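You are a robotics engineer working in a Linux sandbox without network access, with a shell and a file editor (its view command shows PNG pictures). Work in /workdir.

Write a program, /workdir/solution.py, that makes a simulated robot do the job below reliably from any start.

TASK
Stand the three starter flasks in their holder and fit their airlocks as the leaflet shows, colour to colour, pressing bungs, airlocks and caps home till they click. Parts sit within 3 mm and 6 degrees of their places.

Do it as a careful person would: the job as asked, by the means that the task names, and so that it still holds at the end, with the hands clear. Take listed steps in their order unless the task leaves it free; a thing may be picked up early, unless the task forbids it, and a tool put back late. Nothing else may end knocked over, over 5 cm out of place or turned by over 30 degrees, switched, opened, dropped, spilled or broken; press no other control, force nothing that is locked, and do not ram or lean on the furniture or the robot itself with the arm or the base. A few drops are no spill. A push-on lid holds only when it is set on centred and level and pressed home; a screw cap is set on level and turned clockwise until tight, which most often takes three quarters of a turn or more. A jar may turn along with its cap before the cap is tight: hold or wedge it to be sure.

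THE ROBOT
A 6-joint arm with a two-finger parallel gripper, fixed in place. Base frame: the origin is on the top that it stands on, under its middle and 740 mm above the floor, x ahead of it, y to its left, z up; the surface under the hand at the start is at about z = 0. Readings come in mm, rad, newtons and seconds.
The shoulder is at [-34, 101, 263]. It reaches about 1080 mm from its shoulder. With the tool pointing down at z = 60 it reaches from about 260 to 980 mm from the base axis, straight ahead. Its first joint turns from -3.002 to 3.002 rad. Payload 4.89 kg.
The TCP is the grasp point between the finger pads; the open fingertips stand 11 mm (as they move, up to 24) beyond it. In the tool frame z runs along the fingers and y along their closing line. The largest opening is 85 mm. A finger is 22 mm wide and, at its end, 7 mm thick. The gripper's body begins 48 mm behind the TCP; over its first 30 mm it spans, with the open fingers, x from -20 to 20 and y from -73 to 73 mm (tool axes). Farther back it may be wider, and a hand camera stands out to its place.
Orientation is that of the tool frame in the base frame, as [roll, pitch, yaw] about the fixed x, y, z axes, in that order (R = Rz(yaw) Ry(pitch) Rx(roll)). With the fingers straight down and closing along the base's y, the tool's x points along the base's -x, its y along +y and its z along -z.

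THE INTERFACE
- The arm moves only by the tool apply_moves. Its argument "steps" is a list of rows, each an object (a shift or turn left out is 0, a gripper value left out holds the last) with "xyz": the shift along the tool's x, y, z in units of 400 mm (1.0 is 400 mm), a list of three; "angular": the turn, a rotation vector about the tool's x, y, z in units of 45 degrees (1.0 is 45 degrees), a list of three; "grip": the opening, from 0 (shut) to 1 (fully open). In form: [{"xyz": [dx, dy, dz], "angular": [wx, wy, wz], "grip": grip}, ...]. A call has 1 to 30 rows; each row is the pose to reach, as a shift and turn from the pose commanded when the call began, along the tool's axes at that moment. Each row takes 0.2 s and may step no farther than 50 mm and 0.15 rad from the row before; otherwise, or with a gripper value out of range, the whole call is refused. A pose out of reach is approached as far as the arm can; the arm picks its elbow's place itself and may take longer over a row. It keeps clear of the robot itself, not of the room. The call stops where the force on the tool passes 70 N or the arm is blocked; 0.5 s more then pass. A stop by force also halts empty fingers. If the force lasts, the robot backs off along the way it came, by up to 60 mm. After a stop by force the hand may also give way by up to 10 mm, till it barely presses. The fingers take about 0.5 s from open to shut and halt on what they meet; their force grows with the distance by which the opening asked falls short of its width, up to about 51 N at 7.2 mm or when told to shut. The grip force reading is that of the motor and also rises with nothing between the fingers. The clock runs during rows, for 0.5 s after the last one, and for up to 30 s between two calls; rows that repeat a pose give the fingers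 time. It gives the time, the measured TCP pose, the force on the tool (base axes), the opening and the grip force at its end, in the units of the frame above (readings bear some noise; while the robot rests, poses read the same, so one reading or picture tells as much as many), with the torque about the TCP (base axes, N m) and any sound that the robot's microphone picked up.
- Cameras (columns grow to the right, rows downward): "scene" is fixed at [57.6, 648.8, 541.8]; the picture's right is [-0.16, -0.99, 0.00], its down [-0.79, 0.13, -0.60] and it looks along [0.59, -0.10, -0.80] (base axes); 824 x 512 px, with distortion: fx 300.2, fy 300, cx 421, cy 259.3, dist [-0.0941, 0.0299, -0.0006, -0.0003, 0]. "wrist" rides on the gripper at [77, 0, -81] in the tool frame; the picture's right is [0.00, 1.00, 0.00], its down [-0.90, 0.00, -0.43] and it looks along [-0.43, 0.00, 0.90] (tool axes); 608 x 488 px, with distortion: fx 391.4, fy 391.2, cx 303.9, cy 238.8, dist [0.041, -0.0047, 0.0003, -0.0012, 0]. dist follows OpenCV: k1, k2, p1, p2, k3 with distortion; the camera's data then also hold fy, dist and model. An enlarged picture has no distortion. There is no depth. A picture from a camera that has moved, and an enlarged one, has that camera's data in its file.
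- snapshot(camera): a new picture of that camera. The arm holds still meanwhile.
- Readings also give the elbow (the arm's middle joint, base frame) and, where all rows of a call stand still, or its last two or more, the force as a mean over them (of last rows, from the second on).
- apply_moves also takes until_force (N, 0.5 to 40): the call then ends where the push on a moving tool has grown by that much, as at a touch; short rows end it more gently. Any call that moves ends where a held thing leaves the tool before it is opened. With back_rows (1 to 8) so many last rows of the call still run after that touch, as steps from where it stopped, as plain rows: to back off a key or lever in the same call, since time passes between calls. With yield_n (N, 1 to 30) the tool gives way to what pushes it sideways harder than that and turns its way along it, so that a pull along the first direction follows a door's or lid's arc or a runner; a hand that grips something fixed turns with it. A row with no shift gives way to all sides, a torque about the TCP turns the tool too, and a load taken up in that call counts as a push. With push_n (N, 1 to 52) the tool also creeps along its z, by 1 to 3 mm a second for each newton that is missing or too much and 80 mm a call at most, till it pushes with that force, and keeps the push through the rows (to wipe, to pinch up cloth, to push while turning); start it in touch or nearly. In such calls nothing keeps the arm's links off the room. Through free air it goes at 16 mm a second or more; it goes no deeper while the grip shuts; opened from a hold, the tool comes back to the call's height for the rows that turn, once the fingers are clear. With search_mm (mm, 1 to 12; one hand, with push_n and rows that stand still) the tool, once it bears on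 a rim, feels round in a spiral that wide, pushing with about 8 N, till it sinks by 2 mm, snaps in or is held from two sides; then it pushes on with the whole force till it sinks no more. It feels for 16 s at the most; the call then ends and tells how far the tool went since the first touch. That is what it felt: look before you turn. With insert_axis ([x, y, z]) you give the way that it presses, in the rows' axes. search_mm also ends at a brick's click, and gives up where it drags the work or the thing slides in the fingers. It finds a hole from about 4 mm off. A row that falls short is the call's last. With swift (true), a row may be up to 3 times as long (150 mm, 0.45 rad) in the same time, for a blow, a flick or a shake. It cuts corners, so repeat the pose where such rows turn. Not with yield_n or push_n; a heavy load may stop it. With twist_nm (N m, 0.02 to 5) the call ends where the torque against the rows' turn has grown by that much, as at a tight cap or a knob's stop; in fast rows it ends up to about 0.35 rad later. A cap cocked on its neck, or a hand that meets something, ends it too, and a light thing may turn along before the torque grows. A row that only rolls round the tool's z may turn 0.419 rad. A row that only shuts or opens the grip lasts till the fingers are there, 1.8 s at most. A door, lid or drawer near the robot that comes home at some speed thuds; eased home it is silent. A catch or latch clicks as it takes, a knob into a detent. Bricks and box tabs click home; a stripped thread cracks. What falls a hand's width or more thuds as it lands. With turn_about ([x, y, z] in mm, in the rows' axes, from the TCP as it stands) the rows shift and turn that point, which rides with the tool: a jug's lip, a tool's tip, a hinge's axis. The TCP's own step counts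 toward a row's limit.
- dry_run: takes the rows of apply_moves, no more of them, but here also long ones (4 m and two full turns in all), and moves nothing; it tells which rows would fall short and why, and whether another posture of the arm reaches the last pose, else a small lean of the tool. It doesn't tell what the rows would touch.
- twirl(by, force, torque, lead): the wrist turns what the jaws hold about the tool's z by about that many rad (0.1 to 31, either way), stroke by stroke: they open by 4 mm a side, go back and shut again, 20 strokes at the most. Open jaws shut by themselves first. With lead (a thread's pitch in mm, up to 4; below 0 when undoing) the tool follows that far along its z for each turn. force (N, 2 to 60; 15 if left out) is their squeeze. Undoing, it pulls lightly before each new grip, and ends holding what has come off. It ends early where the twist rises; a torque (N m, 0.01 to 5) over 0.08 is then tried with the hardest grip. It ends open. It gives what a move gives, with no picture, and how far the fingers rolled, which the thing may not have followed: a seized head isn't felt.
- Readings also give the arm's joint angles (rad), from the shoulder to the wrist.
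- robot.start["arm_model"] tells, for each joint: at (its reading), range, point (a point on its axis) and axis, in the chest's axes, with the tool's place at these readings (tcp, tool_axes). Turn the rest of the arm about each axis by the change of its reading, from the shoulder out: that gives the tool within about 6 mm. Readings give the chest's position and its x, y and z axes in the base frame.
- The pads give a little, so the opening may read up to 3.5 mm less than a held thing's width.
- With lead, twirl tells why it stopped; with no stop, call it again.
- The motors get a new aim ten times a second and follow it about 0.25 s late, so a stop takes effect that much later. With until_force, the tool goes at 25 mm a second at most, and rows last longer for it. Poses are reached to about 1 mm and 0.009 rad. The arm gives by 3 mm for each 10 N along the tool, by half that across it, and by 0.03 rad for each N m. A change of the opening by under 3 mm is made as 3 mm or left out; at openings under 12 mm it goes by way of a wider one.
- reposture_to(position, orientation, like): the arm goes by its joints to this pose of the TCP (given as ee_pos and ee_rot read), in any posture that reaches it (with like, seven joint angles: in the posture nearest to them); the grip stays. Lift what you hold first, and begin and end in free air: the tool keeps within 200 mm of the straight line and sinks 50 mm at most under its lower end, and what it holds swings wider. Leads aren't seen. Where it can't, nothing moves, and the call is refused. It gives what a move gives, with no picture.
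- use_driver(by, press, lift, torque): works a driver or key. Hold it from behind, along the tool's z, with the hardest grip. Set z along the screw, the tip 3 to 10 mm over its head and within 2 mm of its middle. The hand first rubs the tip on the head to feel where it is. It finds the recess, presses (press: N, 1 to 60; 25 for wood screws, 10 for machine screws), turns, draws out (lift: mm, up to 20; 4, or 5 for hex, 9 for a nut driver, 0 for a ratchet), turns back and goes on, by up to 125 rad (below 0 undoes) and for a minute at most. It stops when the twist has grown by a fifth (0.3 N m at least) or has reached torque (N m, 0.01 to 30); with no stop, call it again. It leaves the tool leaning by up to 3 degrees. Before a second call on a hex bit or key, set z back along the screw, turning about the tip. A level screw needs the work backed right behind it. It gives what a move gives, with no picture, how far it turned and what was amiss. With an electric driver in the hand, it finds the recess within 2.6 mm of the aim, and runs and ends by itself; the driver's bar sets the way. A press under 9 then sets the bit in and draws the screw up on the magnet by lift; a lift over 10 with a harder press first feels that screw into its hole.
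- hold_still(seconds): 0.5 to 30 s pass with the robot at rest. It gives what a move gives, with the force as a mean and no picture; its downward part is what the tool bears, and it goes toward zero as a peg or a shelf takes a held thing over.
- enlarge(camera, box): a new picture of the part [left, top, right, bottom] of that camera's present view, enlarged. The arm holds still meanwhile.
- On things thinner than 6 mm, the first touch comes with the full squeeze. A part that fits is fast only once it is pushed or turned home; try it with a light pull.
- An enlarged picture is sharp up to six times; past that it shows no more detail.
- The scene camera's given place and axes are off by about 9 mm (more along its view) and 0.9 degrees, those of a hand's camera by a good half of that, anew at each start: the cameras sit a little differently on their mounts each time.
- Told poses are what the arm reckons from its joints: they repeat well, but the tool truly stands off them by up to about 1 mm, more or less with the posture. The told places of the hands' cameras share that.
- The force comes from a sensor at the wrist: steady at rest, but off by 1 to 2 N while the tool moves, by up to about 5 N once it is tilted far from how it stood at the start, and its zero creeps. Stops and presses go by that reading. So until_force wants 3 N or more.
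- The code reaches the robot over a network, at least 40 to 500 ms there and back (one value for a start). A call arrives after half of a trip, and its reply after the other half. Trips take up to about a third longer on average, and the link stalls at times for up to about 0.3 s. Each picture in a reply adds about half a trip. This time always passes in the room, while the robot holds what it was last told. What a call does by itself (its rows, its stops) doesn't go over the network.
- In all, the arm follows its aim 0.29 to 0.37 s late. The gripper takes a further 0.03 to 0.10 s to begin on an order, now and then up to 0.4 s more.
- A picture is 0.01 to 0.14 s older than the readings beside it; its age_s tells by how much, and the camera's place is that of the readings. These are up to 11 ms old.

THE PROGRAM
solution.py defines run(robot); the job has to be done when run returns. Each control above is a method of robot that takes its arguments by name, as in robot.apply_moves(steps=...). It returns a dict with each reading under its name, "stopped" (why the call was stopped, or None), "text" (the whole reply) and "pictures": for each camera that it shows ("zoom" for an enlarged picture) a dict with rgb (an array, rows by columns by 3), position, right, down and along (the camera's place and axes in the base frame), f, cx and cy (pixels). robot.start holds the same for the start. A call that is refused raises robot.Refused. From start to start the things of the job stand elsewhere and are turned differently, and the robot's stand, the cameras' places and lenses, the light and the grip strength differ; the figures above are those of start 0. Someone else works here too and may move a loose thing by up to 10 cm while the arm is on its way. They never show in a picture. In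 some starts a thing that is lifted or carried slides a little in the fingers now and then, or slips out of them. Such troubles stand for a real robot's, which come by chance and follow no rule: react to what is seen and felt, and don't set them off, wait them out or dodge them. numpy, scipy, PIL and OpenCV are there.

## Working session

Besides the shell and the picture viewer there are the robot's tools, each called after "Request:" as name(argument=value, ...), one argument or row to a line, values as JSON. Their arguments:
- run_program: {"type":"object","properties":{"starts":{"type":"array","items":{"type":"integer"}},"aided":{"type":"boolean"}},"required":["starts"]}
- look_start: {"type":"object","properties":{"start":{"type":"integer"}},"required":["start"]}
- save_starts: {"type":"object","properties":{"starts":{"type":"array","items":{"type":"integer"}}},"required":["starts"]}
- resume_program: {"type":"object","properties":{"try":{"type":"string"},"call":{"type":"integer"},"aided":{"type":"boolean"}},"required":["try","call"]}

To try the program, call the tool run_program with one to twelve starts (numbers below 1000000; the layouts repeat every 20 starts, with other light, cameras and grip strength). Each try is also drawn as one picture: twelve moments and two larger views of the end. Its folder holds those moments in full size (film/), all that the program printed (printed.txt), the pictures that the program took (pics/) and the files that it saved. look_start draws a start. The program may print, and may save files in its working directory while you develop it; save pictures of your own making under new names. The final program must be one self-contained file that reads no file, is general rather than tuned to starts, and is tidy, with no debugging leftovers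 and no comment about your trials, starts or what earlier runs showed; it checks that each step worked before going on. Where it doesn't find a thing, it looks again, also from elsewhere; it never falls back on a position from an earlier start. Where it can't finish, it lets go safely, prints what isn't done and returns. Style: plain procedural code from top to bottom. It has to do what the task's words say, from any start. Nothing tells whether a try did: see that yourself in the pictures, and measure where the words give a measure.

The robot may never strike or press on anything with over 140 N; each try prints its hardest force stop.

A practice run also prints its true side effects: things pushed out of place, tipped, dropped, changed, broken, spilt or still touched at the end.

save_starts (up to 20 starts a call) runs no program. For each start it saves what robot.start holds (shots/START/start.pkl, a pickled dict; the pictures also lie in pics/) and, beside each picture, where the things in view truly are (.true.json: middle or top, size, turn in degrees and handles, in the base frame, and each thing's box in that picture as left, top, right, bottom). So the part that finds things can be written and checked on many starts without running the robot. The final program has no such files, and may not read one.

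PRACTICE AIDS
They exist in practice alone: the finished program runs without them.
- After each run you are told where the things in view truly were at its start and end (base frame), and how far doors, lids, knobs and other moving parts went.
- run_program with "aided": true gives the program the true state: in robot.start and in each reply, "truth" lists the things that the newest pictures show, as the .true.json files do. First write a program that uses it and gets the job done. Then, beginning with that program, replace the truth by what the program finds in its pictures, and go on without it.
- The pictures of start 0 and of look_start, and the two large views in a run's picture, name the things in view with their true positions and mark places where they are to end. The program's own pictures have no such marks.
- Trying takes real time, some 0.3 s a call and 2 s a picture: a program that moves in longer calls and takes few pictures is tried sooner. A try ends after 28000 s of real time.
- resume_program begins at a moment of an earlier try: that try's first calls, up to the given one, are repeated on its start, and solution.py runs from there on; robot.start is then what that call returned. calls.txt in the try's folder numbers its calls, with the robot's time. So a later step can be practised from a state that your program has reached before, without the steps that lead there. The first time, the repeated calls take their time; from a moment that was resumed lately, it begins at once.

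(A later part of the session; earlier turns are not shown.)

```bash
cd /workdir; cat dev/p3_vision.py
```

```text
# ---------------------------------------------------------------- pictures

# How a face looks. The first four are told by their colour; "glass" may look like anything.
LOOKS = ("red", "yellow", "blue", "grey", "bare", "glass", "hidden")
GREY, BARE, GLASS, HIDDEN = range(3, 7)
TABLE_CHROMA = np.array([0.27, 0.30])


def prepare(raw, on_hand):
    """A picture without distortion, with its camera's data."""
    lens = np.array([[raw["f"], 0, raw["cx"]], [0, raw.get("fy", raw["f"]), raw["cy"]], [0, 0, 1]], float)
    size = raw["rgb"].shape[1::-1]
    u, v = cv2.initUndistortRectifyMap(lens, np.array(raw.get("dist", [0] * 5), float), None, lens, size, cv2.CV_32F)
    left, _, right = np.linalg.svd(np.array([raw["right"], raw["down"], raw["along"]], float))
    axes, place = left @ right, np.array(raw["position"], float)
    tool = axes.T @ S.camera_axes
    return {"rgb": cv2.remap(raw["rgb"].astype(np.float32), u, v, cv2.INTER_CUBIC, None, cv2.BORDER_REPLICATE),
            "outside": (u < 1) | (v < 1) | (u > size[0] - 2) | (v > size[1] - 2),
            "f": lens.diagonal()[:2], "centre": lens[:2, 2], "place": place, "axes": axes,
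            "hand": (place - tool @ S.camera_place, tool, S.width) if on_hand else None}


def chroma(pic):
    rgb = np.log(np.maximum(cv2.GaussianBlur(pic["rgb"], (0, 0), 0.7), 0) + 4)
    return rgb[..., :2] - rgb[..., 1:]


def classify(pic, cast):
    """Add, for each look, a map from 0 to 1 of where the picture shows it."""
    u, v = np.moveaxis(chroma(pic) - cast, -1, 0)
    light = cv2.GaussianBlur(pic["rgb"].max(-1), (0, 0), 0.7)
    lit = (light - 28) / 16
    margins = [np.minimum.reduce([(u - v - 0.3) / 0.2, (u - 0.35) / 0.2, lit]),
               np.minimum.reduce([(v - u - 0.3) / 0.2, (0.33 + 0.06 * v - u) / 0.08, lit]),
               np.minimum.reduce([(-u - v - 0.33) / 0.14, lit]),
               np.minimum.reduce([(0.35 - u - v) / 0.14, (0.11 + u + v) / 0.1, (0.2 - abs(u - v)) / 0.1, (light - 55) / 25])]
    pic["maps"] = np.stack([np.clip(m + 0.5, 0, 1) for m in margins], -1).astype(np.float32)
    pic["light"] = light
    return pic


def take_picture():
    """A new picture from the hand; its camera's pose also tells the tool's pose more finely than the readings."""
    pic = prepare(S.robot.snapshot(camera="wrist")["pictures"]["wrist"], True)
    set_pose(*pic["hand"][:2])
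    return classify(pic, S.cast)


def camera(pic):
    """The place of a picture's camera, and its right, down and along as rows."""
    if pic["hand"] is None:
        return pic["place"], pic["axes"]
    return pic["place"] + S.mount[:3] @ pic["axes"], turn(S.mount[3:]).T @ pic["axes"]


def pixels(pic, seen):
    """Where points that are given in the camera's axes show in the picture."""
    return pic["centre"] + pic["f"] * seen[..., :2] / np.maximum(seen[..., 2:], 8)


def project(pic, points):
    place, axes = camera(pic)
    return pixels(pic, (points - place) @ axes.T)


def at_height(pic, pixel, z):
    """The point at height z that shows at a pixel."""
    place, axes = camera(pic)
    ray = np.r_[(pixel - pic["centre"]) / pic["f"], 1] @ axes
    return place + ray * (z - place[2]) / min(ray[2], -1e-3)


def sample(image, points, outside=0):
    points = points.astype(np.float32)
    return cv2.remap(image, points[..., 0], points[..., 1], cv2.INTER_LINEAR, None, cv2.BORDER_CONSTANT, outside)


def corners(low, high):
    return np.array([(x, y, z) for x in (low[0], high[0]) for y in (low[1], high[1]) for z in (low[2], high[2])], float)


def faces_of(thing):
    """The convex pieces of a thing as (points in its own axes, look)."""
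    key = thing["kind"], thing["colour"]
    if key not in S.faces:
        if thing["kind"] == "holder":
            faces = [(circle(29.4, POCKET_FLOOR + 0.2, 48) + (pocket_x(c), 0, 0), c) for c in COLOURS]
            faces += [(corners((-36, -67, HOLDER_TOP), (36, -49, HOLDER_TOP)) + (pocket_x(c), 0, 0), c) for c in COLOURS]
            faces += [(corners((164, -17, 0), (188, 17, 8)) * (side, 1, 1), "glass") for side in (-1, 1)]
        elif thing["kind"] == "stand":
            faces = [(corners(STAND_SIZE * (-0.5, -0.5, 0), STAND_SIZE * (0.5, 0.5, 1)), "bare")]
        elif thing["kind"] == "leaflet":
            sheet = corners((-LEAFLET_WIDTH / 2, 0, 0), (LEAFLET_WIDTH / 2, 0, LEAFLET_LENGTH))
            faces = [(sheet @ turn([-LEAFLET_LEAN, 0, 0]).T, "grey")]
        else:
            faces = [(np.vstack([circle(r0, h0, 40), circle(r1, h1, 40)]), thing["colour"] if look == "colour" else look)
                     for h0, r0, h1, r1, look in CONES[thing["kind"]]]
        S.faces[key] = [(points, LOOKS.index(look)) for points, look in faces]
    return S.faces[key]


def fill(image, outline, value):
    cv2.fillConvexPoly(image, np.round(np.clip(outline, -2e4, 2e4) * 16).astype(np.int32), value, cv2.LINE_8, 4)


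def hull_order(points):
    return cv2.convexHull(points.astype(np.float32), returnPoints=False)[:, 0]


def hand_mask(pic):
    """Where a picture shows nothing, or the robot's own fingers."""
    mask = pic["outside"].astype(np.uint8)
    if pic["hand"] is not None:
        p, R, width = pic["hand"]
        y, z, slack = width / 2, fingertip(width), S.mount_slack
        pad = np.vstack([corners((-11 - slack, y - slack, z - 39), (11 + slack, y + 7 + slack, z + slack / 2)),
                         corners((-8 - slack, y, z - 39), (8 + slack, y + 14 + slack, z - 10))])
        link = np.vstack([corners((-12 - slack, y + 4, z - 42), (12 + slack, y + 15 + slack, z - 34)),
                          corners((-15 - slack, y + 10, z - 58), (15 + slack, y + 30 + slack, z - 46)),
                          corners((-19 - slack, y / 2 + 4, -56), (19 + slack, y / 2 + 20, -50))])
        for piece in (pad, link):
            for side in (-1, 1):
                outline = project(pic, p + (piece * (1, side, 1)) @ R.T)
                fill(mask, outline[hull_order(outline)], 1)
    return mask > 0


def outlines(pic, things):
    """The things' faces in a picture, farthest first, as (thing, look, outline in pixels, outline in space)."""
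    place, axes = camera(pic)
    size = np.array(pic["outside"].shape[::-1])
    found = []
    for thing in things:
        squash = min(S.width / 39, 1) if thing is S.held and thing["kind"] == "bung" else 1
        for points, look in faces_of(thing):
            points = to_world(thing, points * (1, squash, 1))
            seen = (points - place) @ axes.T
            flat = pixels(pic, seen)
            if seen[:, 2].max() > 20 and np.all(flat.max(0) > 0) and np.all(flat.min(0) < size):
                order = hull_order(flat)
                depth = np.linalg.norm(points.mean(0) - place) + 1e4 * (thing["kind"] not in CONES)
                found.append((depth, thing, look, flat[order], points[order]))
    return [face[1:] for face in sorted(found, key=lambda face: -face[0])]


def draw(pic, things):
    """The picture as it is expected: the number of the face at each pixel, the faces, and each number's look."""
    faces = outlines(pic, things)
    numbers = np.zeros(pic["outside"].shape, np.uint8)
    for number, (_, _, outline, _) in enumerate(faces, 1):
        fill(numbers, outline, number)
    numbers[hand_mask(pic)] = len(faces) + 1
    return numbers, faces, np.array([BARE] + [face[1] for face in faces] + [HIDDEN])


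# ---------------------------------------------------------------- measuring by edges

def find_edges(pic, drawing, things, reach):
    """Points on the things' expected edges, the edges' normals, and how far out along these they really show."""
    numbers, faces, looks = drawing
    ours = np.array([False] + [any(face[0] is thing for thing in things) for face in faces] + [False])

    def number_at(points):
        return cv2.remap(numbers, points[None].astype(np.float32), None, cv2.INTER_NEAREST, None,
                         cv2.BORDER_CONSTANT, len(faces) + 1)[0]

    found = []
    for number in np.flatnonzero(ours):
        _, look, outline, points = faces[number - 1]
        sides = np.roll(outline, -1, 0) - outline
        ends = np.cumsum(np.linalg.norm(sides, axis=1))
        if ends[-1] < 8:
            continue
        steps = np.arange(0.5, ends[-1], max(2.5, ends[-1] / 150))
        side = np.searchsorted(ends, steps)
        share = (ends[side] - steps) / np.linalg.norm(sides[side], axis=1)
        points = share[:, None] * points[side] + (1 - share[:, None]) * np.roll(points, -1, 0)[side]
        flat, normal = project(pic, points), unit(sides[side] @ [[0, -1], [1, 0]])
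        beyond = number_at(flat + 2.2 * normal)
        keep = number_at(flat - 0.8 * normal) == number
        keep &= (looks[beyond] != look) | ((look == GREY) & ~ours[beyond])
        keep &= (look < BARE) | (ours[beyond] & (looks[beyond] < BARE))
        for distance in (2.2, 3 + reach, -3 - reach):
            keep &= looks[number_at(flat + distance * normal)] != HIDDEN
        found.append((points[keep], normal[keep], np.full(keep.sum(), look), looks[beyond][keep]))
    if sum(len(face[0]) for face in found) < 6:
        return np.zeros((0, 3)), np.zeros((0, 2)), np.zeros(0)
    points, normal, inner, outer = (np.concatenate(column) for column in zip(*found))

    sign = (inner[:, None] == np.arange(4)).astype(float) - (outer[:, None] == np.arange(4))
    return locate_edges(pic, pic["maps"], sign, (inner == GREY) & (outer >= GREY), points, normal, reach)


def finger_edges(pic, reach):
    """The same for the far sides and the ends of the finger pads."""
    p, R, width = pic["hand"]
    y, z = width / 2, fingertip(width)
    points, normals = [], []
    for side in (-1, 1):
        middle = project(pic, p + R @ (0, side * y, z - 15))
        for a, b in (((-11, side * y, z - 30), (-11, side * y, z - 7)), ((-5, side * y, z), (5, side * y, z))):
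            points.append(p + np.linspace(a, b, 10) @ R.T)
            first, last = project(pic, points[-1][[0, -1]])
            normal = unit((last - first) @ [[0, -1], [1, 0]])
            normals += [normal * np.sign(normal @ (first - middle))] * 10
    dark = np.clip(3 - 4 * pic["light"] / np.median(pic["light"]), 0, 1)
    return locate_edges(pic, dark, np.ones((40, 1)), np.zeros(40, bool), np.vstack(points), np.array(normals), reach)


def locate_edges(pic, maps, sign, pale, points, normal, reach):
    """Search along each normal for the step down in a signed sum of maps; at pale points any contrast counts too."""
    flat = project(pic, points)
    along = np.arange(-reach - 3, reach + 3.1, 0.5)

    def steps_in(image):
        profile = sample(image, flat[:, None] + along[:, None] * normal[:, None])
        total = np.cumsum(profile.reshape(len(flat), len(along), -1), 1)
        return (2 * total[:, 6:-6] - total[:, :-12] - total[:, 12:]) / 6

    step = np.sum(steps_in(maps) * sign[:, None], -1)
    contrast = np.linalg.norm(steps_in(pic["rgb"]), axis=-1) / (sample(pic["light"], flat[None]).T + 20)
    step[pale] = 0.2 * step[pale] + 0.9 * (contrast / (contrast + 0.12))[pale]
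    best = np.argmax(step * (1 - 0.3 * (along[6:-6] / reach) ** 2), 1)
    offset = along[6:-6][best] + 0.25

    # The edge lies where the colour is half way between those on its two sides.
    rgb = sample(pic["rgb"], flat[:, None] + (offset[:, None] + np.arange(-3, 3.1, 0.5))[..., None] * normal[:, None])
    inside, outside = rgb[:, :3].mean(1, keepdims=True), rgb[:, -3:].mean(1, keepdims=True)
    mix = np.sum((rgb - outside) * (inside - outside), -1) / (np.sum((inside - outside) ** 2, -1) + 1)
    fine = 0.5 * np.clip(mix[:, 2:-2], -0.2, 1.2).sum(1) - 2.25
    keep = step[np.arange(len(best)), best] > 0.35
    return points[keep], normal[keep], (offset + np.clip(fine, -1.5, 1.5))[keep]


def freedom(things, pivot, frame, shifts, turns):
    """Things that move as one: by about these shifts along a frame's axes, and these turns about them at a pivot."""
    return {"things": things, "pivot": np.array(pivot, float), "frame": frame,
            "spread": np.r_[np.broadcast_to(shifts, 3), np.broadcast_to(turns, 3)] + 1e-6}


def adjust(pics, groups, reaches=(10, 5, 3, 2), calibrate=False):
    """Move the groups, and the camera on its mount if asked, till their edges fit; gives each one's fitting points."""
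    spread = np.concatenate([group["spread"] for group in groups] + [calibrate * np.repeat([5, 0.012], 3) + 1e-6])
    moved = np.r_[np.zeros(6 * len(groups)), calibrate * S.mount]
    others = [thing for thing in known_things() if not any(thing is t for g in groups for t in g["things"])]
    fitting = np.zeros(len(groups), int)
    for reach in reaches:
        rows, offsets, weights, owners = [], [], [], []
        for pic in pics:
            place, axes = camera(pic)
            drawing = draw(pic, others + [thing for group in groups for thing in group["things"]])
            edges = [find_edges(pic, drawing, group["things"], reach) for group in groups]
            for i, (points, normal, offset) in enumerate(edges + ([finger_edges(pic, 2 * reach)] if calibrate else [])):
                seen = (points - place) @ axes.T
                normal = normal * pic["f"] / seen[:, 2:]
                slope = np.c_[normal, -np.sum(normal * seen[:, :2], 1) / seen[:, 2]]
                row = np.zeros((len(points), len(spread)))
                if i < len(groups):
                    lever, frame = points - groups[i]["pivot"], groups[i]["frame"]
                    row[:, 6 * i:6 * i + 6] = np.c_[slope @ axes @ frame, np.cross(lever, slope @ axes) @ frame]
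                row[:, -6:] = -np.c_[slope, np.cross(seen, slope)]
                rows.append(row * spread)
                offsets.append(offset)
                weights.append(np.full(len(points), 4 / (1 + len(points) / 40)))
                owners.append(np.full(len(points), i))
        rows, offsets, weights, owners = (np.concatenate(column) for column in (rows, offsets, weights, owners))
        misfit = 0 * offsets
        for tolerance in np.geomspace(reach, max(0.7, reach / 5), 6):
            weighted = rows.T * weights / (1 + (misfit / tolerance) ** 2) ** 2
            step = np.linalg.solve(weighted @ rows + np.eye(len(spread)), weighted @ offsets - moved / spread)
            misfit = offsets - rows @ step
        step *= spread
        moved += step
        for i, group in enumerate(groups):
            shift, twist = group["frame"] @ step[6 * i:6 * i + 3], turn(group["frame"] @ step[6 * i + 3:6 * i + 6])
            for thing in group["things"]:
                thing["o"] = group["pivot"] + shift + twist @ (thing["o"] - group["pivot"])
                thing["R"] = twist @ thing["R"]
            group["pivot"] = group["pivot"] + shift
            fitting[i] = np.sum(abs(misfit[owners == i]) < 1.2)
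        if calibrate:
            S.mount = moved[-6:].copy()
    return fitting


# ---------------------------------------------------------------- finding things

def top_view(pics, images, grid):
    """The mean of the pictures' images at the points of a grid in space; 0 where none of them sees."""
    total, count = 0, 0
    for pic, image in zip(pics, images):
        flat = project(pic, grid)
        seen = 1 - sample(hand_mask(pic).astype(np.float32), flat, 1)[..., None]
        total, count = total + seen * sample(image, flat).reshape(*grid.shape[:2], -1), count + seen
    return (total / np.maximum(count, 1)).astype(np.float32)


def best_match(view, grid, pattern, radius, yaws):
    """The place and turn at which a pattern fits all layers of a top view best, and how well."""
    cell = np.linalg.norm(grid[1, 0] - grid[0, 0])
    x, y = np.mgrid[-int(radius / cell):int(radius / cell) + 1, -int(radius / cell):int(radius / cell) + 1] * cell
    best = (-np.inf,)
    for yaw in yaws:
        weights = pattern(x * np.cos(yaw) + y * np.sin(yaw), y * np.cos(yaw) - x * np.sin(yaw))
        fits = [cv2.filter2D(view[..., i], -1, w.astype(np.float32), borderType=cv2.BORDER_CONSTANT)
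                for i, w in enumerate(weights)]
        fit = np.prod(np.maximum(fits, 0.02), 0) ** (1 / len(fits))
        if fit.max() > best[0]:
            best = fit.max(), grid[np.unravel_index(fit.argmax(), fit.shape)] * (1, 1, 0), yaw
    return best


def share(region):
    return region / max(region.sum(), 1)


def holder_pattern(x, y):
    weights = []
    for colour in COLOURS:
        radius, along = np.hypot(x - pocket_x(colour), y), abs(x - pocket_x(colour))
        label = (along < 36) & (abs(y + 58) < 9)
        around = ((radius > 35) & (radius < 44)) | ((along < 50) & (abs(y + 79) < 6)) | ((abs(along - 50) < 7) & (abs(y + 58) < 9))
        weights.append((share(radius < 29) + share(label) - 2 * share(around)) / 2)
    return weights


def grid_of(low, high, z, cell):
    x, y = np.mgrid[low[0]:high[0]:cell, low[1]:high[1]:cell]
    return np.stack([x, y, 0 * x + z], -1)


def find_holder(pics, low=(-500, -1100), high=(1150, 1100), cell=6.0):
    grid = grid_of(low, high, 13, cell)
    tints = [np.clip(chroma(pic) @ [[1, -1.6, -0.9], [-1, 1, -0.9]] + (0, 0.1, 0), 0, 1) for pic in pics]
    view = top_view(pics, [tint.astype(np.float32) for tint in tints], grid)
    fit, place, yaw = best_match(view, grid, holder_pattern, 180, np.radians(np.arange(0, 360, 3)))
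    return fit, new_thing("holder", None, place, turn(yaw * UP))


def stand_pattern(x, y):
    holes = [np.hypot(x - place, y) for place in (-66, 0, 66)]
    body, around = (abs(x) < 90) & (abs(y) < 26), (abs(x) < 105) & (abs(y) < 41)
    return [share((r > 8) & (r < 14)) - share(r < 4.5) for r in holes] + [2 * share(body) - 2 * share(around & ~body)]


def leaflet_pattern(x, y):
    sheet = (abs(x) < LEAFLET_WIDTH / 2) & (y > 0) & (y < 45)
    before = (abs(x) < LEAFLET_WIDTH / 2) & (y < 0) & (y > -25)
    beside = (abs(abs(x) - LEAFLET_WIDTH / 2 - 20) < 20) & (y > 0) & (y < 45)
    return [share(sheet) - 0.7 * share(before) - 0.3 * share(beside)]


def find_fixtures(pics):
    """Find the leaflet and the airlock stand, which the hand has to keep clear of."""
    wood = [np.clip(np.log((pic["light"] + 1) / cv2.blur(pic["light"] + 1, (99, 99))), -0.7, 0.3)
            * (1 - pic["maps"].max(-1)) for pic in pics]
    searches = [("leaflet", 3, 5.0, [pic["maps"][..., GREY] for pic in pics], leaflet_pattern, 260, range(-30, 31, 2)),
                ("stand", STAND_SIZE[2], 2.5, [np.dstack([light] * 4) for light in wood], stand_pattern, 115, range(-90, 90, 3))]
    S.fixtures = []
    for kind, z, cell, images, pattern, radius, turns in searches:
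        grid = to_world(S.holder, grid_of(*WORK_AREA, z, cell))
        fit, place, angle = best_match(top_view(pics, images, grid), grid, pattern, radius, np.radians(turns))
        if fit > 0.2:
            S.fixtures.append(new_thing(kind, None, place, turn((yaw_of(S.holder) + angle) * UP)))
            if kind == "leaflet":
                adjust(pics, [on_table(S.fixtures[-1])], (14, 8, 4))


def on_table(thing, shift=12):
    return freedom([thing], thing["o"], np.eye(3), (shift, shift, 0), (0, 0, 0.1 * (thing["kind"] not in CONES)))


def at_rest(thing):
    """The ways in which a loose part may stand off its present pose."""
    axis = axis_of(thing)
    if abs(axis[2]) > 0.95 and (thing["kind"] == "airlock" or thing["kind"] == "flask" and thing["o"][2] > 3):
        return freedom([thing], middle_of(thing), np.eye(3), (12, 12, 3), (0.08, 0.08, 0))
    if abs(axis[2]) > 0.95:
        return on_table(thing)
    along = unit(axis * (1, 1, 0))
    tipped = thing["kind"] == "airlock" and not thing.get("flat")
    return freedom([thing], middle_of(thing), np.stack([along, np.cross(UP, along), UP], 1),
                   (12, 12, 6 * tipped), (0, 0.25 * tipped, 0.25))


def backdrop(pic, thing):
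    """For each look: where a picture speaks for or against a thing, where else it shows the look, and what is open."""
    numbers, faces, looks = draw(pic, [other for other in known_things() if other is not thing])
    covering = np.array([False] + [face[0]["kind"] in CONES for face in faces] + [True])[numbers]
    layers = {}
    for look in {look for _, look in faces_of(thing) if look < BARE}:
        taken = cv2.dilate((covering | (looks[numbers] == look) | (looks[numbers] == GLASS)).astype(np.uint8),
                           np.ones((3, 3))) > 0
        shown = pic["maps"][..., look]
        lettering = cv2.dilate(pic["maps"][..., GREY], np.ones((2, 2))) if thing["kind"] == "flask" else 0
        against = np.where(covering, 0, np.maximum(1 - shown - lettering, 0))
        against = against * (0.55 if thing["kind"] == "bell" else 1)  # its shaded side takes on the table's colour
        layers[look] = np.dstack([np.where(taken, 0, shown), against]).astype(np.float32)
    return layers


def match(pic, layers, thing, search):
    """How like a thing the picture is at the best shift within a search range, how much of it shows, and that shift."""
    faces = outlines(pic, [thing])
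    if not faces:
        return 0, 0, np.zeros(2)
    every = np.vstack([face[2] for face in faces])
    low, high = np.floor(every.min(0)) - 10, np.ceil(every.max(0)) + 10
    if max(high - low) > 700:
        return 0, 0, np.zeros(2)
    expected = np.full((high - low).astype(int)[::-1], BARE, np.uint8)
    for _, look, outline, _ in faces:
        fill(expected, outline - low, look)
    move = np.array([[1, 0, search - low[0]], [0, 1, search - low[1]]], float)
    fits, amounts = [], []
    for look, layer in layers.items():
        region = (expected == look).astype(np.uint8)
        rim = (cv2.dilate(region, np.ones((9, 9))) > cv2.dilate(region, np.ones((3, 3)))) & (expected != GLASS)
        patch = cv2.warpAffine(layer, move, tuple((high - low).astype(int) + 2 * search), flags=cv2.INTER_NEAREST)
        pro, contra, stray = (cv2.matchTemplate(patch[..., i], share(part).astype(np.float32), cv2.TM_CCORR)
                              for i, part in ((0, region), (1, region), (0, rim)))
        amounts.append(pro + contra)
        fits.append((pro - contra) / np.maximum(pro + contra, 0.4) - stray)
    fit = np.mean(fits, 0)
    at = np.unravel_index(fit.argmax(), fit.shape)
    return fit[at], np.mean(amounts, 0)[at], np.array(at[::-1]) - search


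def hole_mismatch(pic, thing):
    """1 where a bung's top shows no hole or a cap's top shows one, else 0."""
    top = length_of(thing)
    if thing["kind"] not in ("bung", "cap") or angle_between(camera(pic)[0] - thing["o"], axis_of(thing)) > 0.9:
        return 0
    inner, outer = (sample(pic["light"], project(pic, to_world(thing, circle(r, top - 1, 12)))[None]) for r in (2.5, 12))
    return float((np.percentile(inner, 30) < 0.72 * np.median(outer)) != (thing["kind"] == "bung"))


def tell_ends(pic, part):
    """A bell or a cap looks much the same either way round, but its hollow end is darker inside the rim than on it."""
    toward = unit(camera(pic)[0] - middle_of(part)) @ axis_of(part)
    if part["kind"] in ("bell", "cap") and abs(toward) > 0.6:
        radii = OUTLINE[part["kind"]][1][0] - np.arange(0, 8, 0.5)
        rings = project(pic, to_world(part, [circle(r, length_of(part) * (toward > 0), 24) for r in radii]))
        light, hidden = sample(pic["light"], rings), sample(hand_mask(pic).astype(np.float32), rings, 1)
        evenness = np.median(light[7:].min(0) / (light[:7].max(0) + 1))
        if hidden.mean() < 0.1 and (evenness < 0.86 if toward > 0 else evenness > 0.89):
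            part.update(turned_round(part))


def likeness(pics, thing, backdrops=None):
    """How like a thing at its pose the pictures are, from -1 to 1, and how many full views of it they amount to."""
    total, amount = 0, 0
    for pic, layers in zip(pics, backdrops or [backdrop(pic, thing) for pic in pics]):
        fit, shown, _ = match(pic, layers, thing, 2)
        total, amount = total + shown * (fit - 0.5 * hole_mismatch(pic, thing)), amount + shown
    return total / max(amount, 0.3), amount


def colour_shown(pic, part):
    """How much of what should be in sight of a part shows its colours, from 0 to 1; 1 if next to nothing is in sight."""
    numbers, faces, looks = draw(pic, known_things())
    own = np.array([False] + [face[0] is part and face[1] < BARE for face in faces] + [False])[numbers]
    own = cv2.erode(own.astype(np.uint8), np.ones((3, 3))) > 0
    return pic["maps"][own, looks[numbers[own]]].mean() if own.sum() > 150 else 1.0


def resting_poses(kind, place, fallen):
    """The ways in which a part may rest near a place: (its axis, the height of its lower end's middle)."""
    grounds = [0, POCKET_FLOOR + 2, HOLDER_TOP] if distance_to(S.holder, place * (1, 1, 0)) < 25 else [0]
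    lying = [(lying_axis(kind, level(yaw)), LYING[kind][1]) for yaw in np.arange(24) * np.pi / 12]
    if kind == "airlock":
        poses = lying + [(-UP, 94)] * fallen
        if any(thing["kind"] == "stand" and distance_to(thing, place) < 25 for thing in S.fixtures):
            poses.append((UP, 8))
    else:
        poses = [(UP, 0)] + (lying + [(-UP, 32)] * (kind == "bung")) * fallen
    return [(axis, z + ground) for axis, z in poses for ground in (grounds if fallen or kind in ("flask", "airlock") else [0])]


def find_part(pics, thing, near=None, fallen=False):
    """Look for a part in the pictures, everywhere or near a place; True if it was found, and then it has its pose."""
    kind = thing["kind"]
    mark = {"flask": 69, "bung": 24, "airlock": 42, "bell": 24, "cap": 8}[kind]  # the height of its coloured middle
    look = GREY if kind == "bell" else LOOKS.index(thing["colour"])
    backdrops = [backdrop(pic, thing) for pic in pics]
    guesses = []
    for pic, layers in zip(pics, backdrops):
        blobs = cv2.morphologyEx((layers[look][..., 0] > 0.5).astype(np.uint8), cv2.MORPH_OPEN, np.ones((2, 2)))
        _, _, stats, centres = cv2.connectedComponentsWithStats(cv2.dilate(blobs, np.ones((3, 3))))
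        for (_, _, width, height, area), centre in zip(stats[1:], centres[1:]):
            place = at_height(pic, centre, mark if kind == "flask" else 20)
            scale = pic["f"][0] / np.linalg.norm(place - camera(pic)[0])
            if not 120 < area / scale ** 2 < 15000 or not is_on_bench(place):
                continue
            if near is not None and np.linalg.norm((place - near)[:2]) > 190:
                continue
            found = []
            for axis, z in resting_poses(kind, place, fallen):
                guess = dict(thing, R=align(UP, axis), flat=False)
                guess["o"] = at_height(pic, centre, z + mark * axis[2]) - mark * axis
                search = int(max(width, height) / 2 + (20 if kind == "flask" else 4) * scale)
                fit, _, shift = match(pic, layers, guess, min(search, 90))
                guess["o"] = at_height(pic, centre + shift, z + mark * axis[2]) - mark * axis
                found.append((fit - 0.5 * hole_mismatch(pic, guess), guess))
            guesses += [(fit, guess) for fit, guess in sorted(found, key=lambda g: -g[0])[:3]
                        if fit > 0.05 and is_on_bench(middle_of(guess))]
    guesses = [guess for _, guess in sorted(guesses, key=lambda g: -g[0])[:24]]
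    guesses.sort(key=lambda guess: -weigh(*likeness(pics, guess, backdrops)))
    best, before = (0.25, None), dict(thing)
    for guess in guesses[:3]:
        thing.update(guess)
        adjust(pics, [at_rest(thing)], (8, 4, 2))
        best = max(best, (weigh(*likeness(pics, thing, backdrops)), dict(thing)), key=lambda b: b[0])
    thing.update(best[1] or before)
    if best[1] is not None:
        thing["state"] = "loose"
        level_out(pics, thing)
    return best[1] is not None


def weigh(fit, amount):
    return fit * amount / (amount + 0.3)


def level_out(pics, thing):
    """An airlock that all but lies flat on the table does lie flat."""
    if thing["kind"] == "airlock" and abs(axis_of(thing)[2]) < 0.1 and on_axis(thing, 64)[2] < 19.5:
        middle, axis = on_axis(thing, 64), unit(axis_of(thing) * (1, 1, 0))
        thing.update(o=np.r_[middle[:2], 17] - 64 * axis, R=align(UP, axis), flat=True)
        adjust(pics, [at_rest(thing)], (3, 2))
```

```bash
cd /workdir; cat dev/p4_plan.py
```

```text
# ---------------------------------------------------------------- planning

STEPS = ("flask", "bung", "airlock", "bell", "cap")
SEATS = {"flask": 0.0, "bung": 120.0, "airlock": 124.0, "bell": 158.0, "cap": 209.0}  # over the flask's bottom
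# Ways to hold a part: (its width there, the lowest height that the fingertips reach, how far they reach past its axis,
# the hand's leans from that axis in degrees, a drawback).
HOLDS = {
    "flask": [(35, 113, 14, (0, 15, 30, 45), 0)],
    "bung": [(38, 22, 0, (0, 12, 24, 36), 0), (38, 22, 5, (50, 65, 80), 20)],
    "airlock": [(33.5, 52, 9, (45, 60, 75, 90), 0), (33.5, 66, 9, (45, 60, 75, 90), 8), (33.5, 38, 9, (60, 75, 90), 8),
                (33.5, 76, 0, (0, 20), 0), (33.5, 44, 9, (105, 120, 135), 20), (33.5, 58, 4, (60, 75, 90, 105, 120), 25)],
    "bell": [(21.5, 33, 0, (0,), 0), (21.5, 33, 0, (12, 24, 36), 12), (21.5, 31, 3.5, (50, 65), 30)],
    "cap": [(41, 1.5, 0, (0, 12, 24, 36), 0), (41, 1.5, 5, (50, 65), 20)],
}
# Further ways, only to draw a part out of a corner or to turn it over.
MAKESHIFT_HOLDS = {
    "flask": [(35, 113, 7, (45, 53, 60), 10), (35, 101, 9, (75, 90, 105, 120), 30)],
    "bung": [(29, 6, 5, (90, 105, 120, 135), 30)],
    "airlock": [(33.5, 82, 9, (60, 75, 90, 105), 45), (33.5, 82, 4, (60, 75, 90, 105), 55), (8.5, 2, 5, (75, 90, 105), 60)],
    "bell": [(21.5, 22, 3.5, (50, 65), 10), (21.5, 12, 5, (75, 90, 105, 120, 135), 30)],
    "cap": [(41, -15, 7, (120, 135), 30)],
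}
# The flasks are a tight fit. In the middle pocket one comes to rest leaning: (shift, turn) in the holder's axes.
POCKET_FIT = {"red": ((-0.4, -0.3, 0), (0, 0, 0)), "yellow": ((-1.8, -1.7, 2.8), (-0.058, 0.061, 0)),
              "blue": ((0, 0, 0), (0, 0, 0))}
STAND_OFF, HOVER = 70.0, 46.0


def part_named(kind, colour):
    return next(part for part in S.parts if (part["kind"], part["colour"]) == (kind, colour))


def column(colour):
    return [thing for thing in known_things() if thing["colour"] == colour and thing["state"] == "fitted"]


def seat_of(part):
    """The part as it is to end: in or on its flask once that stands, and else where that flask is to stand."""
    base = part_named("flask", part["colour"])
    if base["state"] != "fitted":
        shift, twist = POCKET_FIT[part["colour"]]
        base = {"o": to_world(S.holder, np.add(shift, (pocket_x(part["colour"]), 0, POCKET_FLOOR))),
                "R": S.holder["R"] @ turn(twist)}
    return dict(part, o=on_axis(base, SEATS[part["kind"]]), R=base["R"], state="fitted", drawback=0)


def release_pose(grasp, goal):
    """Where a part is let go. The fingers don't fit into an airlock, so a bell is let go from the rim's height:
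    plumb over its seat, and a little uphill of that where the airlock leans."""
    if goal["kind"] == "bell" and goal["state"] == "fitted":
        rim = SEATS["airlock"] + CONES["airlock"][-1][2] - SEATS["bell"]
        return dict(goal, o=goal["o"] + (rim + 2 - grasp["lowest"]) * unit(UP - 0.3 * axis_of(goal)))
    return goal


def grasps_for(part, holds):
    """The part's pose in the tool's axes, for each way to hold it."""
    grasps = []
    for hold in holds:
        width, lowest, past, leans, drawback = hold
        for lean in np.radians(np.union1d(leans, np.negative(leans))):
            R = turn([0, np.pi + lean, 0])
            x = 6 * np.sign(lean) * (past < 7)
            height = lowest + past * abs(np.cos(lean)) + (11 - abs(x)) * abs(np.sin(lean))
            grip = np.array([x, 0, fingertip(width) - past])
            cost = drawback + (0 if part["kind"] == "airlock" else 15 * abs(lean))
            grasps.append(dict(part, o=grip - height * R[:, 2], R=R, lowest=lowest, height=height, width=width, cost=cost,
                               firm=hold in HOLDS[part["kind"]]))
    return sorted(grasps, key=lambda grasp: grasp["cost"])


def hand_pose(pose, grasp, spins=0.0):
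    """The tool's pose that brings a grasped part to a pose, turned about its own axis by each of the spins."""
    R = pose["R"] @ turn(np.multiply.outer(spins, UP)) @ grasp["R"].T
    return pose["o"] - R @ grasp["o"], R


def crowding(p, R, opening, held, touching, least):
    """For rows of tool poses: a cost that grows near things and near the joints' limits; infinite if too near."""
    q = joints_for(p, R)
    cost, valid = np.full(len(q), np.inf), in_range(q)
    if valid.any():
        q = q[valid]
        fingers, rest = clearance(q, opening, held, touching)
        cramp = np.maximum(0.25 - np.minimum(q - JOINT_LOW, JOINT_HIGH - q), 0).sum(1)
        cost[valid] = (np.interp(fingers - least, (-2, 0, 6), (70, 18, 0), left=np.inf)
                       + np.interp(rest, (3, 7, 28), (70, 21, 0), left=np.inf)
                       + np.interp(elbow_room(q), (0, 14), (40, 0), left=np.inf) + 60 * cramp)
    return cost


def plan_reach(part, pose, grasp):
    """The best way for the hand to be at a part's pose: free to come or go empty, and free to go or come loaded."""
    fitted = pose["state"] == "fitted"
    touching = [part] + (column(part["colour"]) if fitted else [])
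    supports = touching + [S.holder] + [thing for thing in S.fixtures if thing["kind"] == "stand"]
    out = axis_of(pose) if fitted or is_upright(pose) else UP
    width, spins = grasp["width"], np.arange(48) * np.pi / 24
    p, R = hand_pose(pose, grasp, spins)
    cost = 8 * angle_between(R[..., 2], -UP) + crowding(p, R, width, None, touching, 2)
    if fitted and part["kind"] == "flask":  # it will be turned either way in its pocket
        cost = np.max([np.roll(cost, k) for k in range(-2, 3)], 0)
    for height in (HOVER, HOVER / 2, 8):
        live = np.isfinite(cost)
        if not live.any():
            return None
        cost[live] += crowding(p[live] + height * out, R[live], width, grasp, supports, -2) / 3
    live = np.isfinite(cost)
    p, R, spins, cost = p[live], R[live], spins[live], cost[live]
    best = None
    for spare, rise, drawback in ((18, 0, 0), (18, 1, 4), (9, 0, 14), (9, 1, 18), (5.5, 0, 45)):
        if len(p) and (best is None or best["cost"] > cost.min() + drawback):
            away = STAND_OFF * unit(rise * UP - R[..., 2])
            total = cost + drawback + np.max([crowding(p + share * away, R, width + spare, None, touching, 2)
                                              for share in (0, 0.15, 0.35, 0.6, 1)], 0)
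            detours = np.linalg.norm((joints_for(p, R) - joints_for(S.aim_p, S.aim_R)) * JOINT_LEVER, axis=1)
            i = np.argmin(total + detours / 250)
            if total[i] < (np.inf if best is None else best["cost"]):
                best = {"cost": total[i], "spin": spins[i], "away": away[i], "out": out, "opening": width + spare}
    return best


def plan_move(part, goals, least=np.inf):
    """The best (grasp, way to pick the part up, goal) for taking it to one of the goals, or None if none costs less."""
    best = None
    makeshift = goals[0]["state"] == "loose" and (part["kind"] in ("flask", "airlock") or not is_upright(part))
    for grasp in grasps_for(part, HOLDS[part["kind"]] + MAKESHIFT_HOLDS[part["kind"]] * makeshift):
        pick = plan_reach(part, part, grasp) if grasp["cost"] < least else None
        for goal in goals:
            cost = np.inf if pick is None else grasp["cost"] + pick["cost"] + goal["drawback"]
            place = plan_reach(part, release_pose(grasp, goal), grasp) if cost < least else None
            if place is not None and cost + place["cost"] < least:
                best, least = (grasp, pick, goal), cost + place["cost"]
    return best


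def free_spots(part):
    """Poses on the bare table at which a part is easy to take and out of the way."""
    grid = to_world(S.holder, grid_of((-400, -240), (400, 300), 0, 20.0)).reshape(-1, 3)
    others = [thing for thing in known_things() if thing is not part] + [seat_of(f) for f in S.parts if f["kind"] == "flask"]
    room = np.min([distance_to(thing, grid + z * UP) for thing in others for z in (10, 100)], 0)
    reach = np.linalg.norm(grid[:, :2], axis=1)
    cost = (4 * np.maximum(110 - room, 0) + 2 * np.maximum(abs(reach - 560) - 120, 0)
            + 0.1 * np.linalg.norm(grid - part["o"], axis=1))
    kind, standing, lying = part["kind"], [], []
    for _ in range(3):
        place = grid[cost.argmin()]
        cost[np.linalg.norm(grid - place, axis=1) < 90] = np.inf
        standing.append(dict(part, o=place, R=np.eye(3), state="loose", drawback=0))
        lying.append(dict(part, o=place + LYING[kind][1] * UP + length_of(part) / 2 * unit(place), state="loose", flat=True,
                          R=align(UP, lying_axis(kind, -unit(place))), drawback=0 if kind == "airlock" else 60 + 60 * part["moves"]))
    return lying if kind == "airlock" else standing + lying * (not is_upright(part))


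def is_in_the_way(part):
    """Whether a loose part lies where a flask is to stand, or would be hard to take once the flasks stand there."""
    points = to_world(part, skin(part))
    flasks = [other for other in S.parts if other["kind"] == "flask" and other["state"] != "fitted" and other is not part]
    if not flasks or distance_to(S.holder, points).min() > 45:
        return False
    if any(distance_to(seat_of(flask), points).min() < 8 for flask in flasks):
        return True
    earlier = [other for other in S.parts if STEPS.index(other["kind"]) < STEPS.index(part["kind"])]
    present = [dict(other) for other in earlier]
    for other in earlier:
        other.update(seat_of(other))
    plan = plan_move(part, [seat_of(part)])
    for other, state in zip(earlier, present):
        other.update(state)
    return bool(earlier) and (plan is None or plan[0]["cost"] + plan[1]["cost"] > 45)
```

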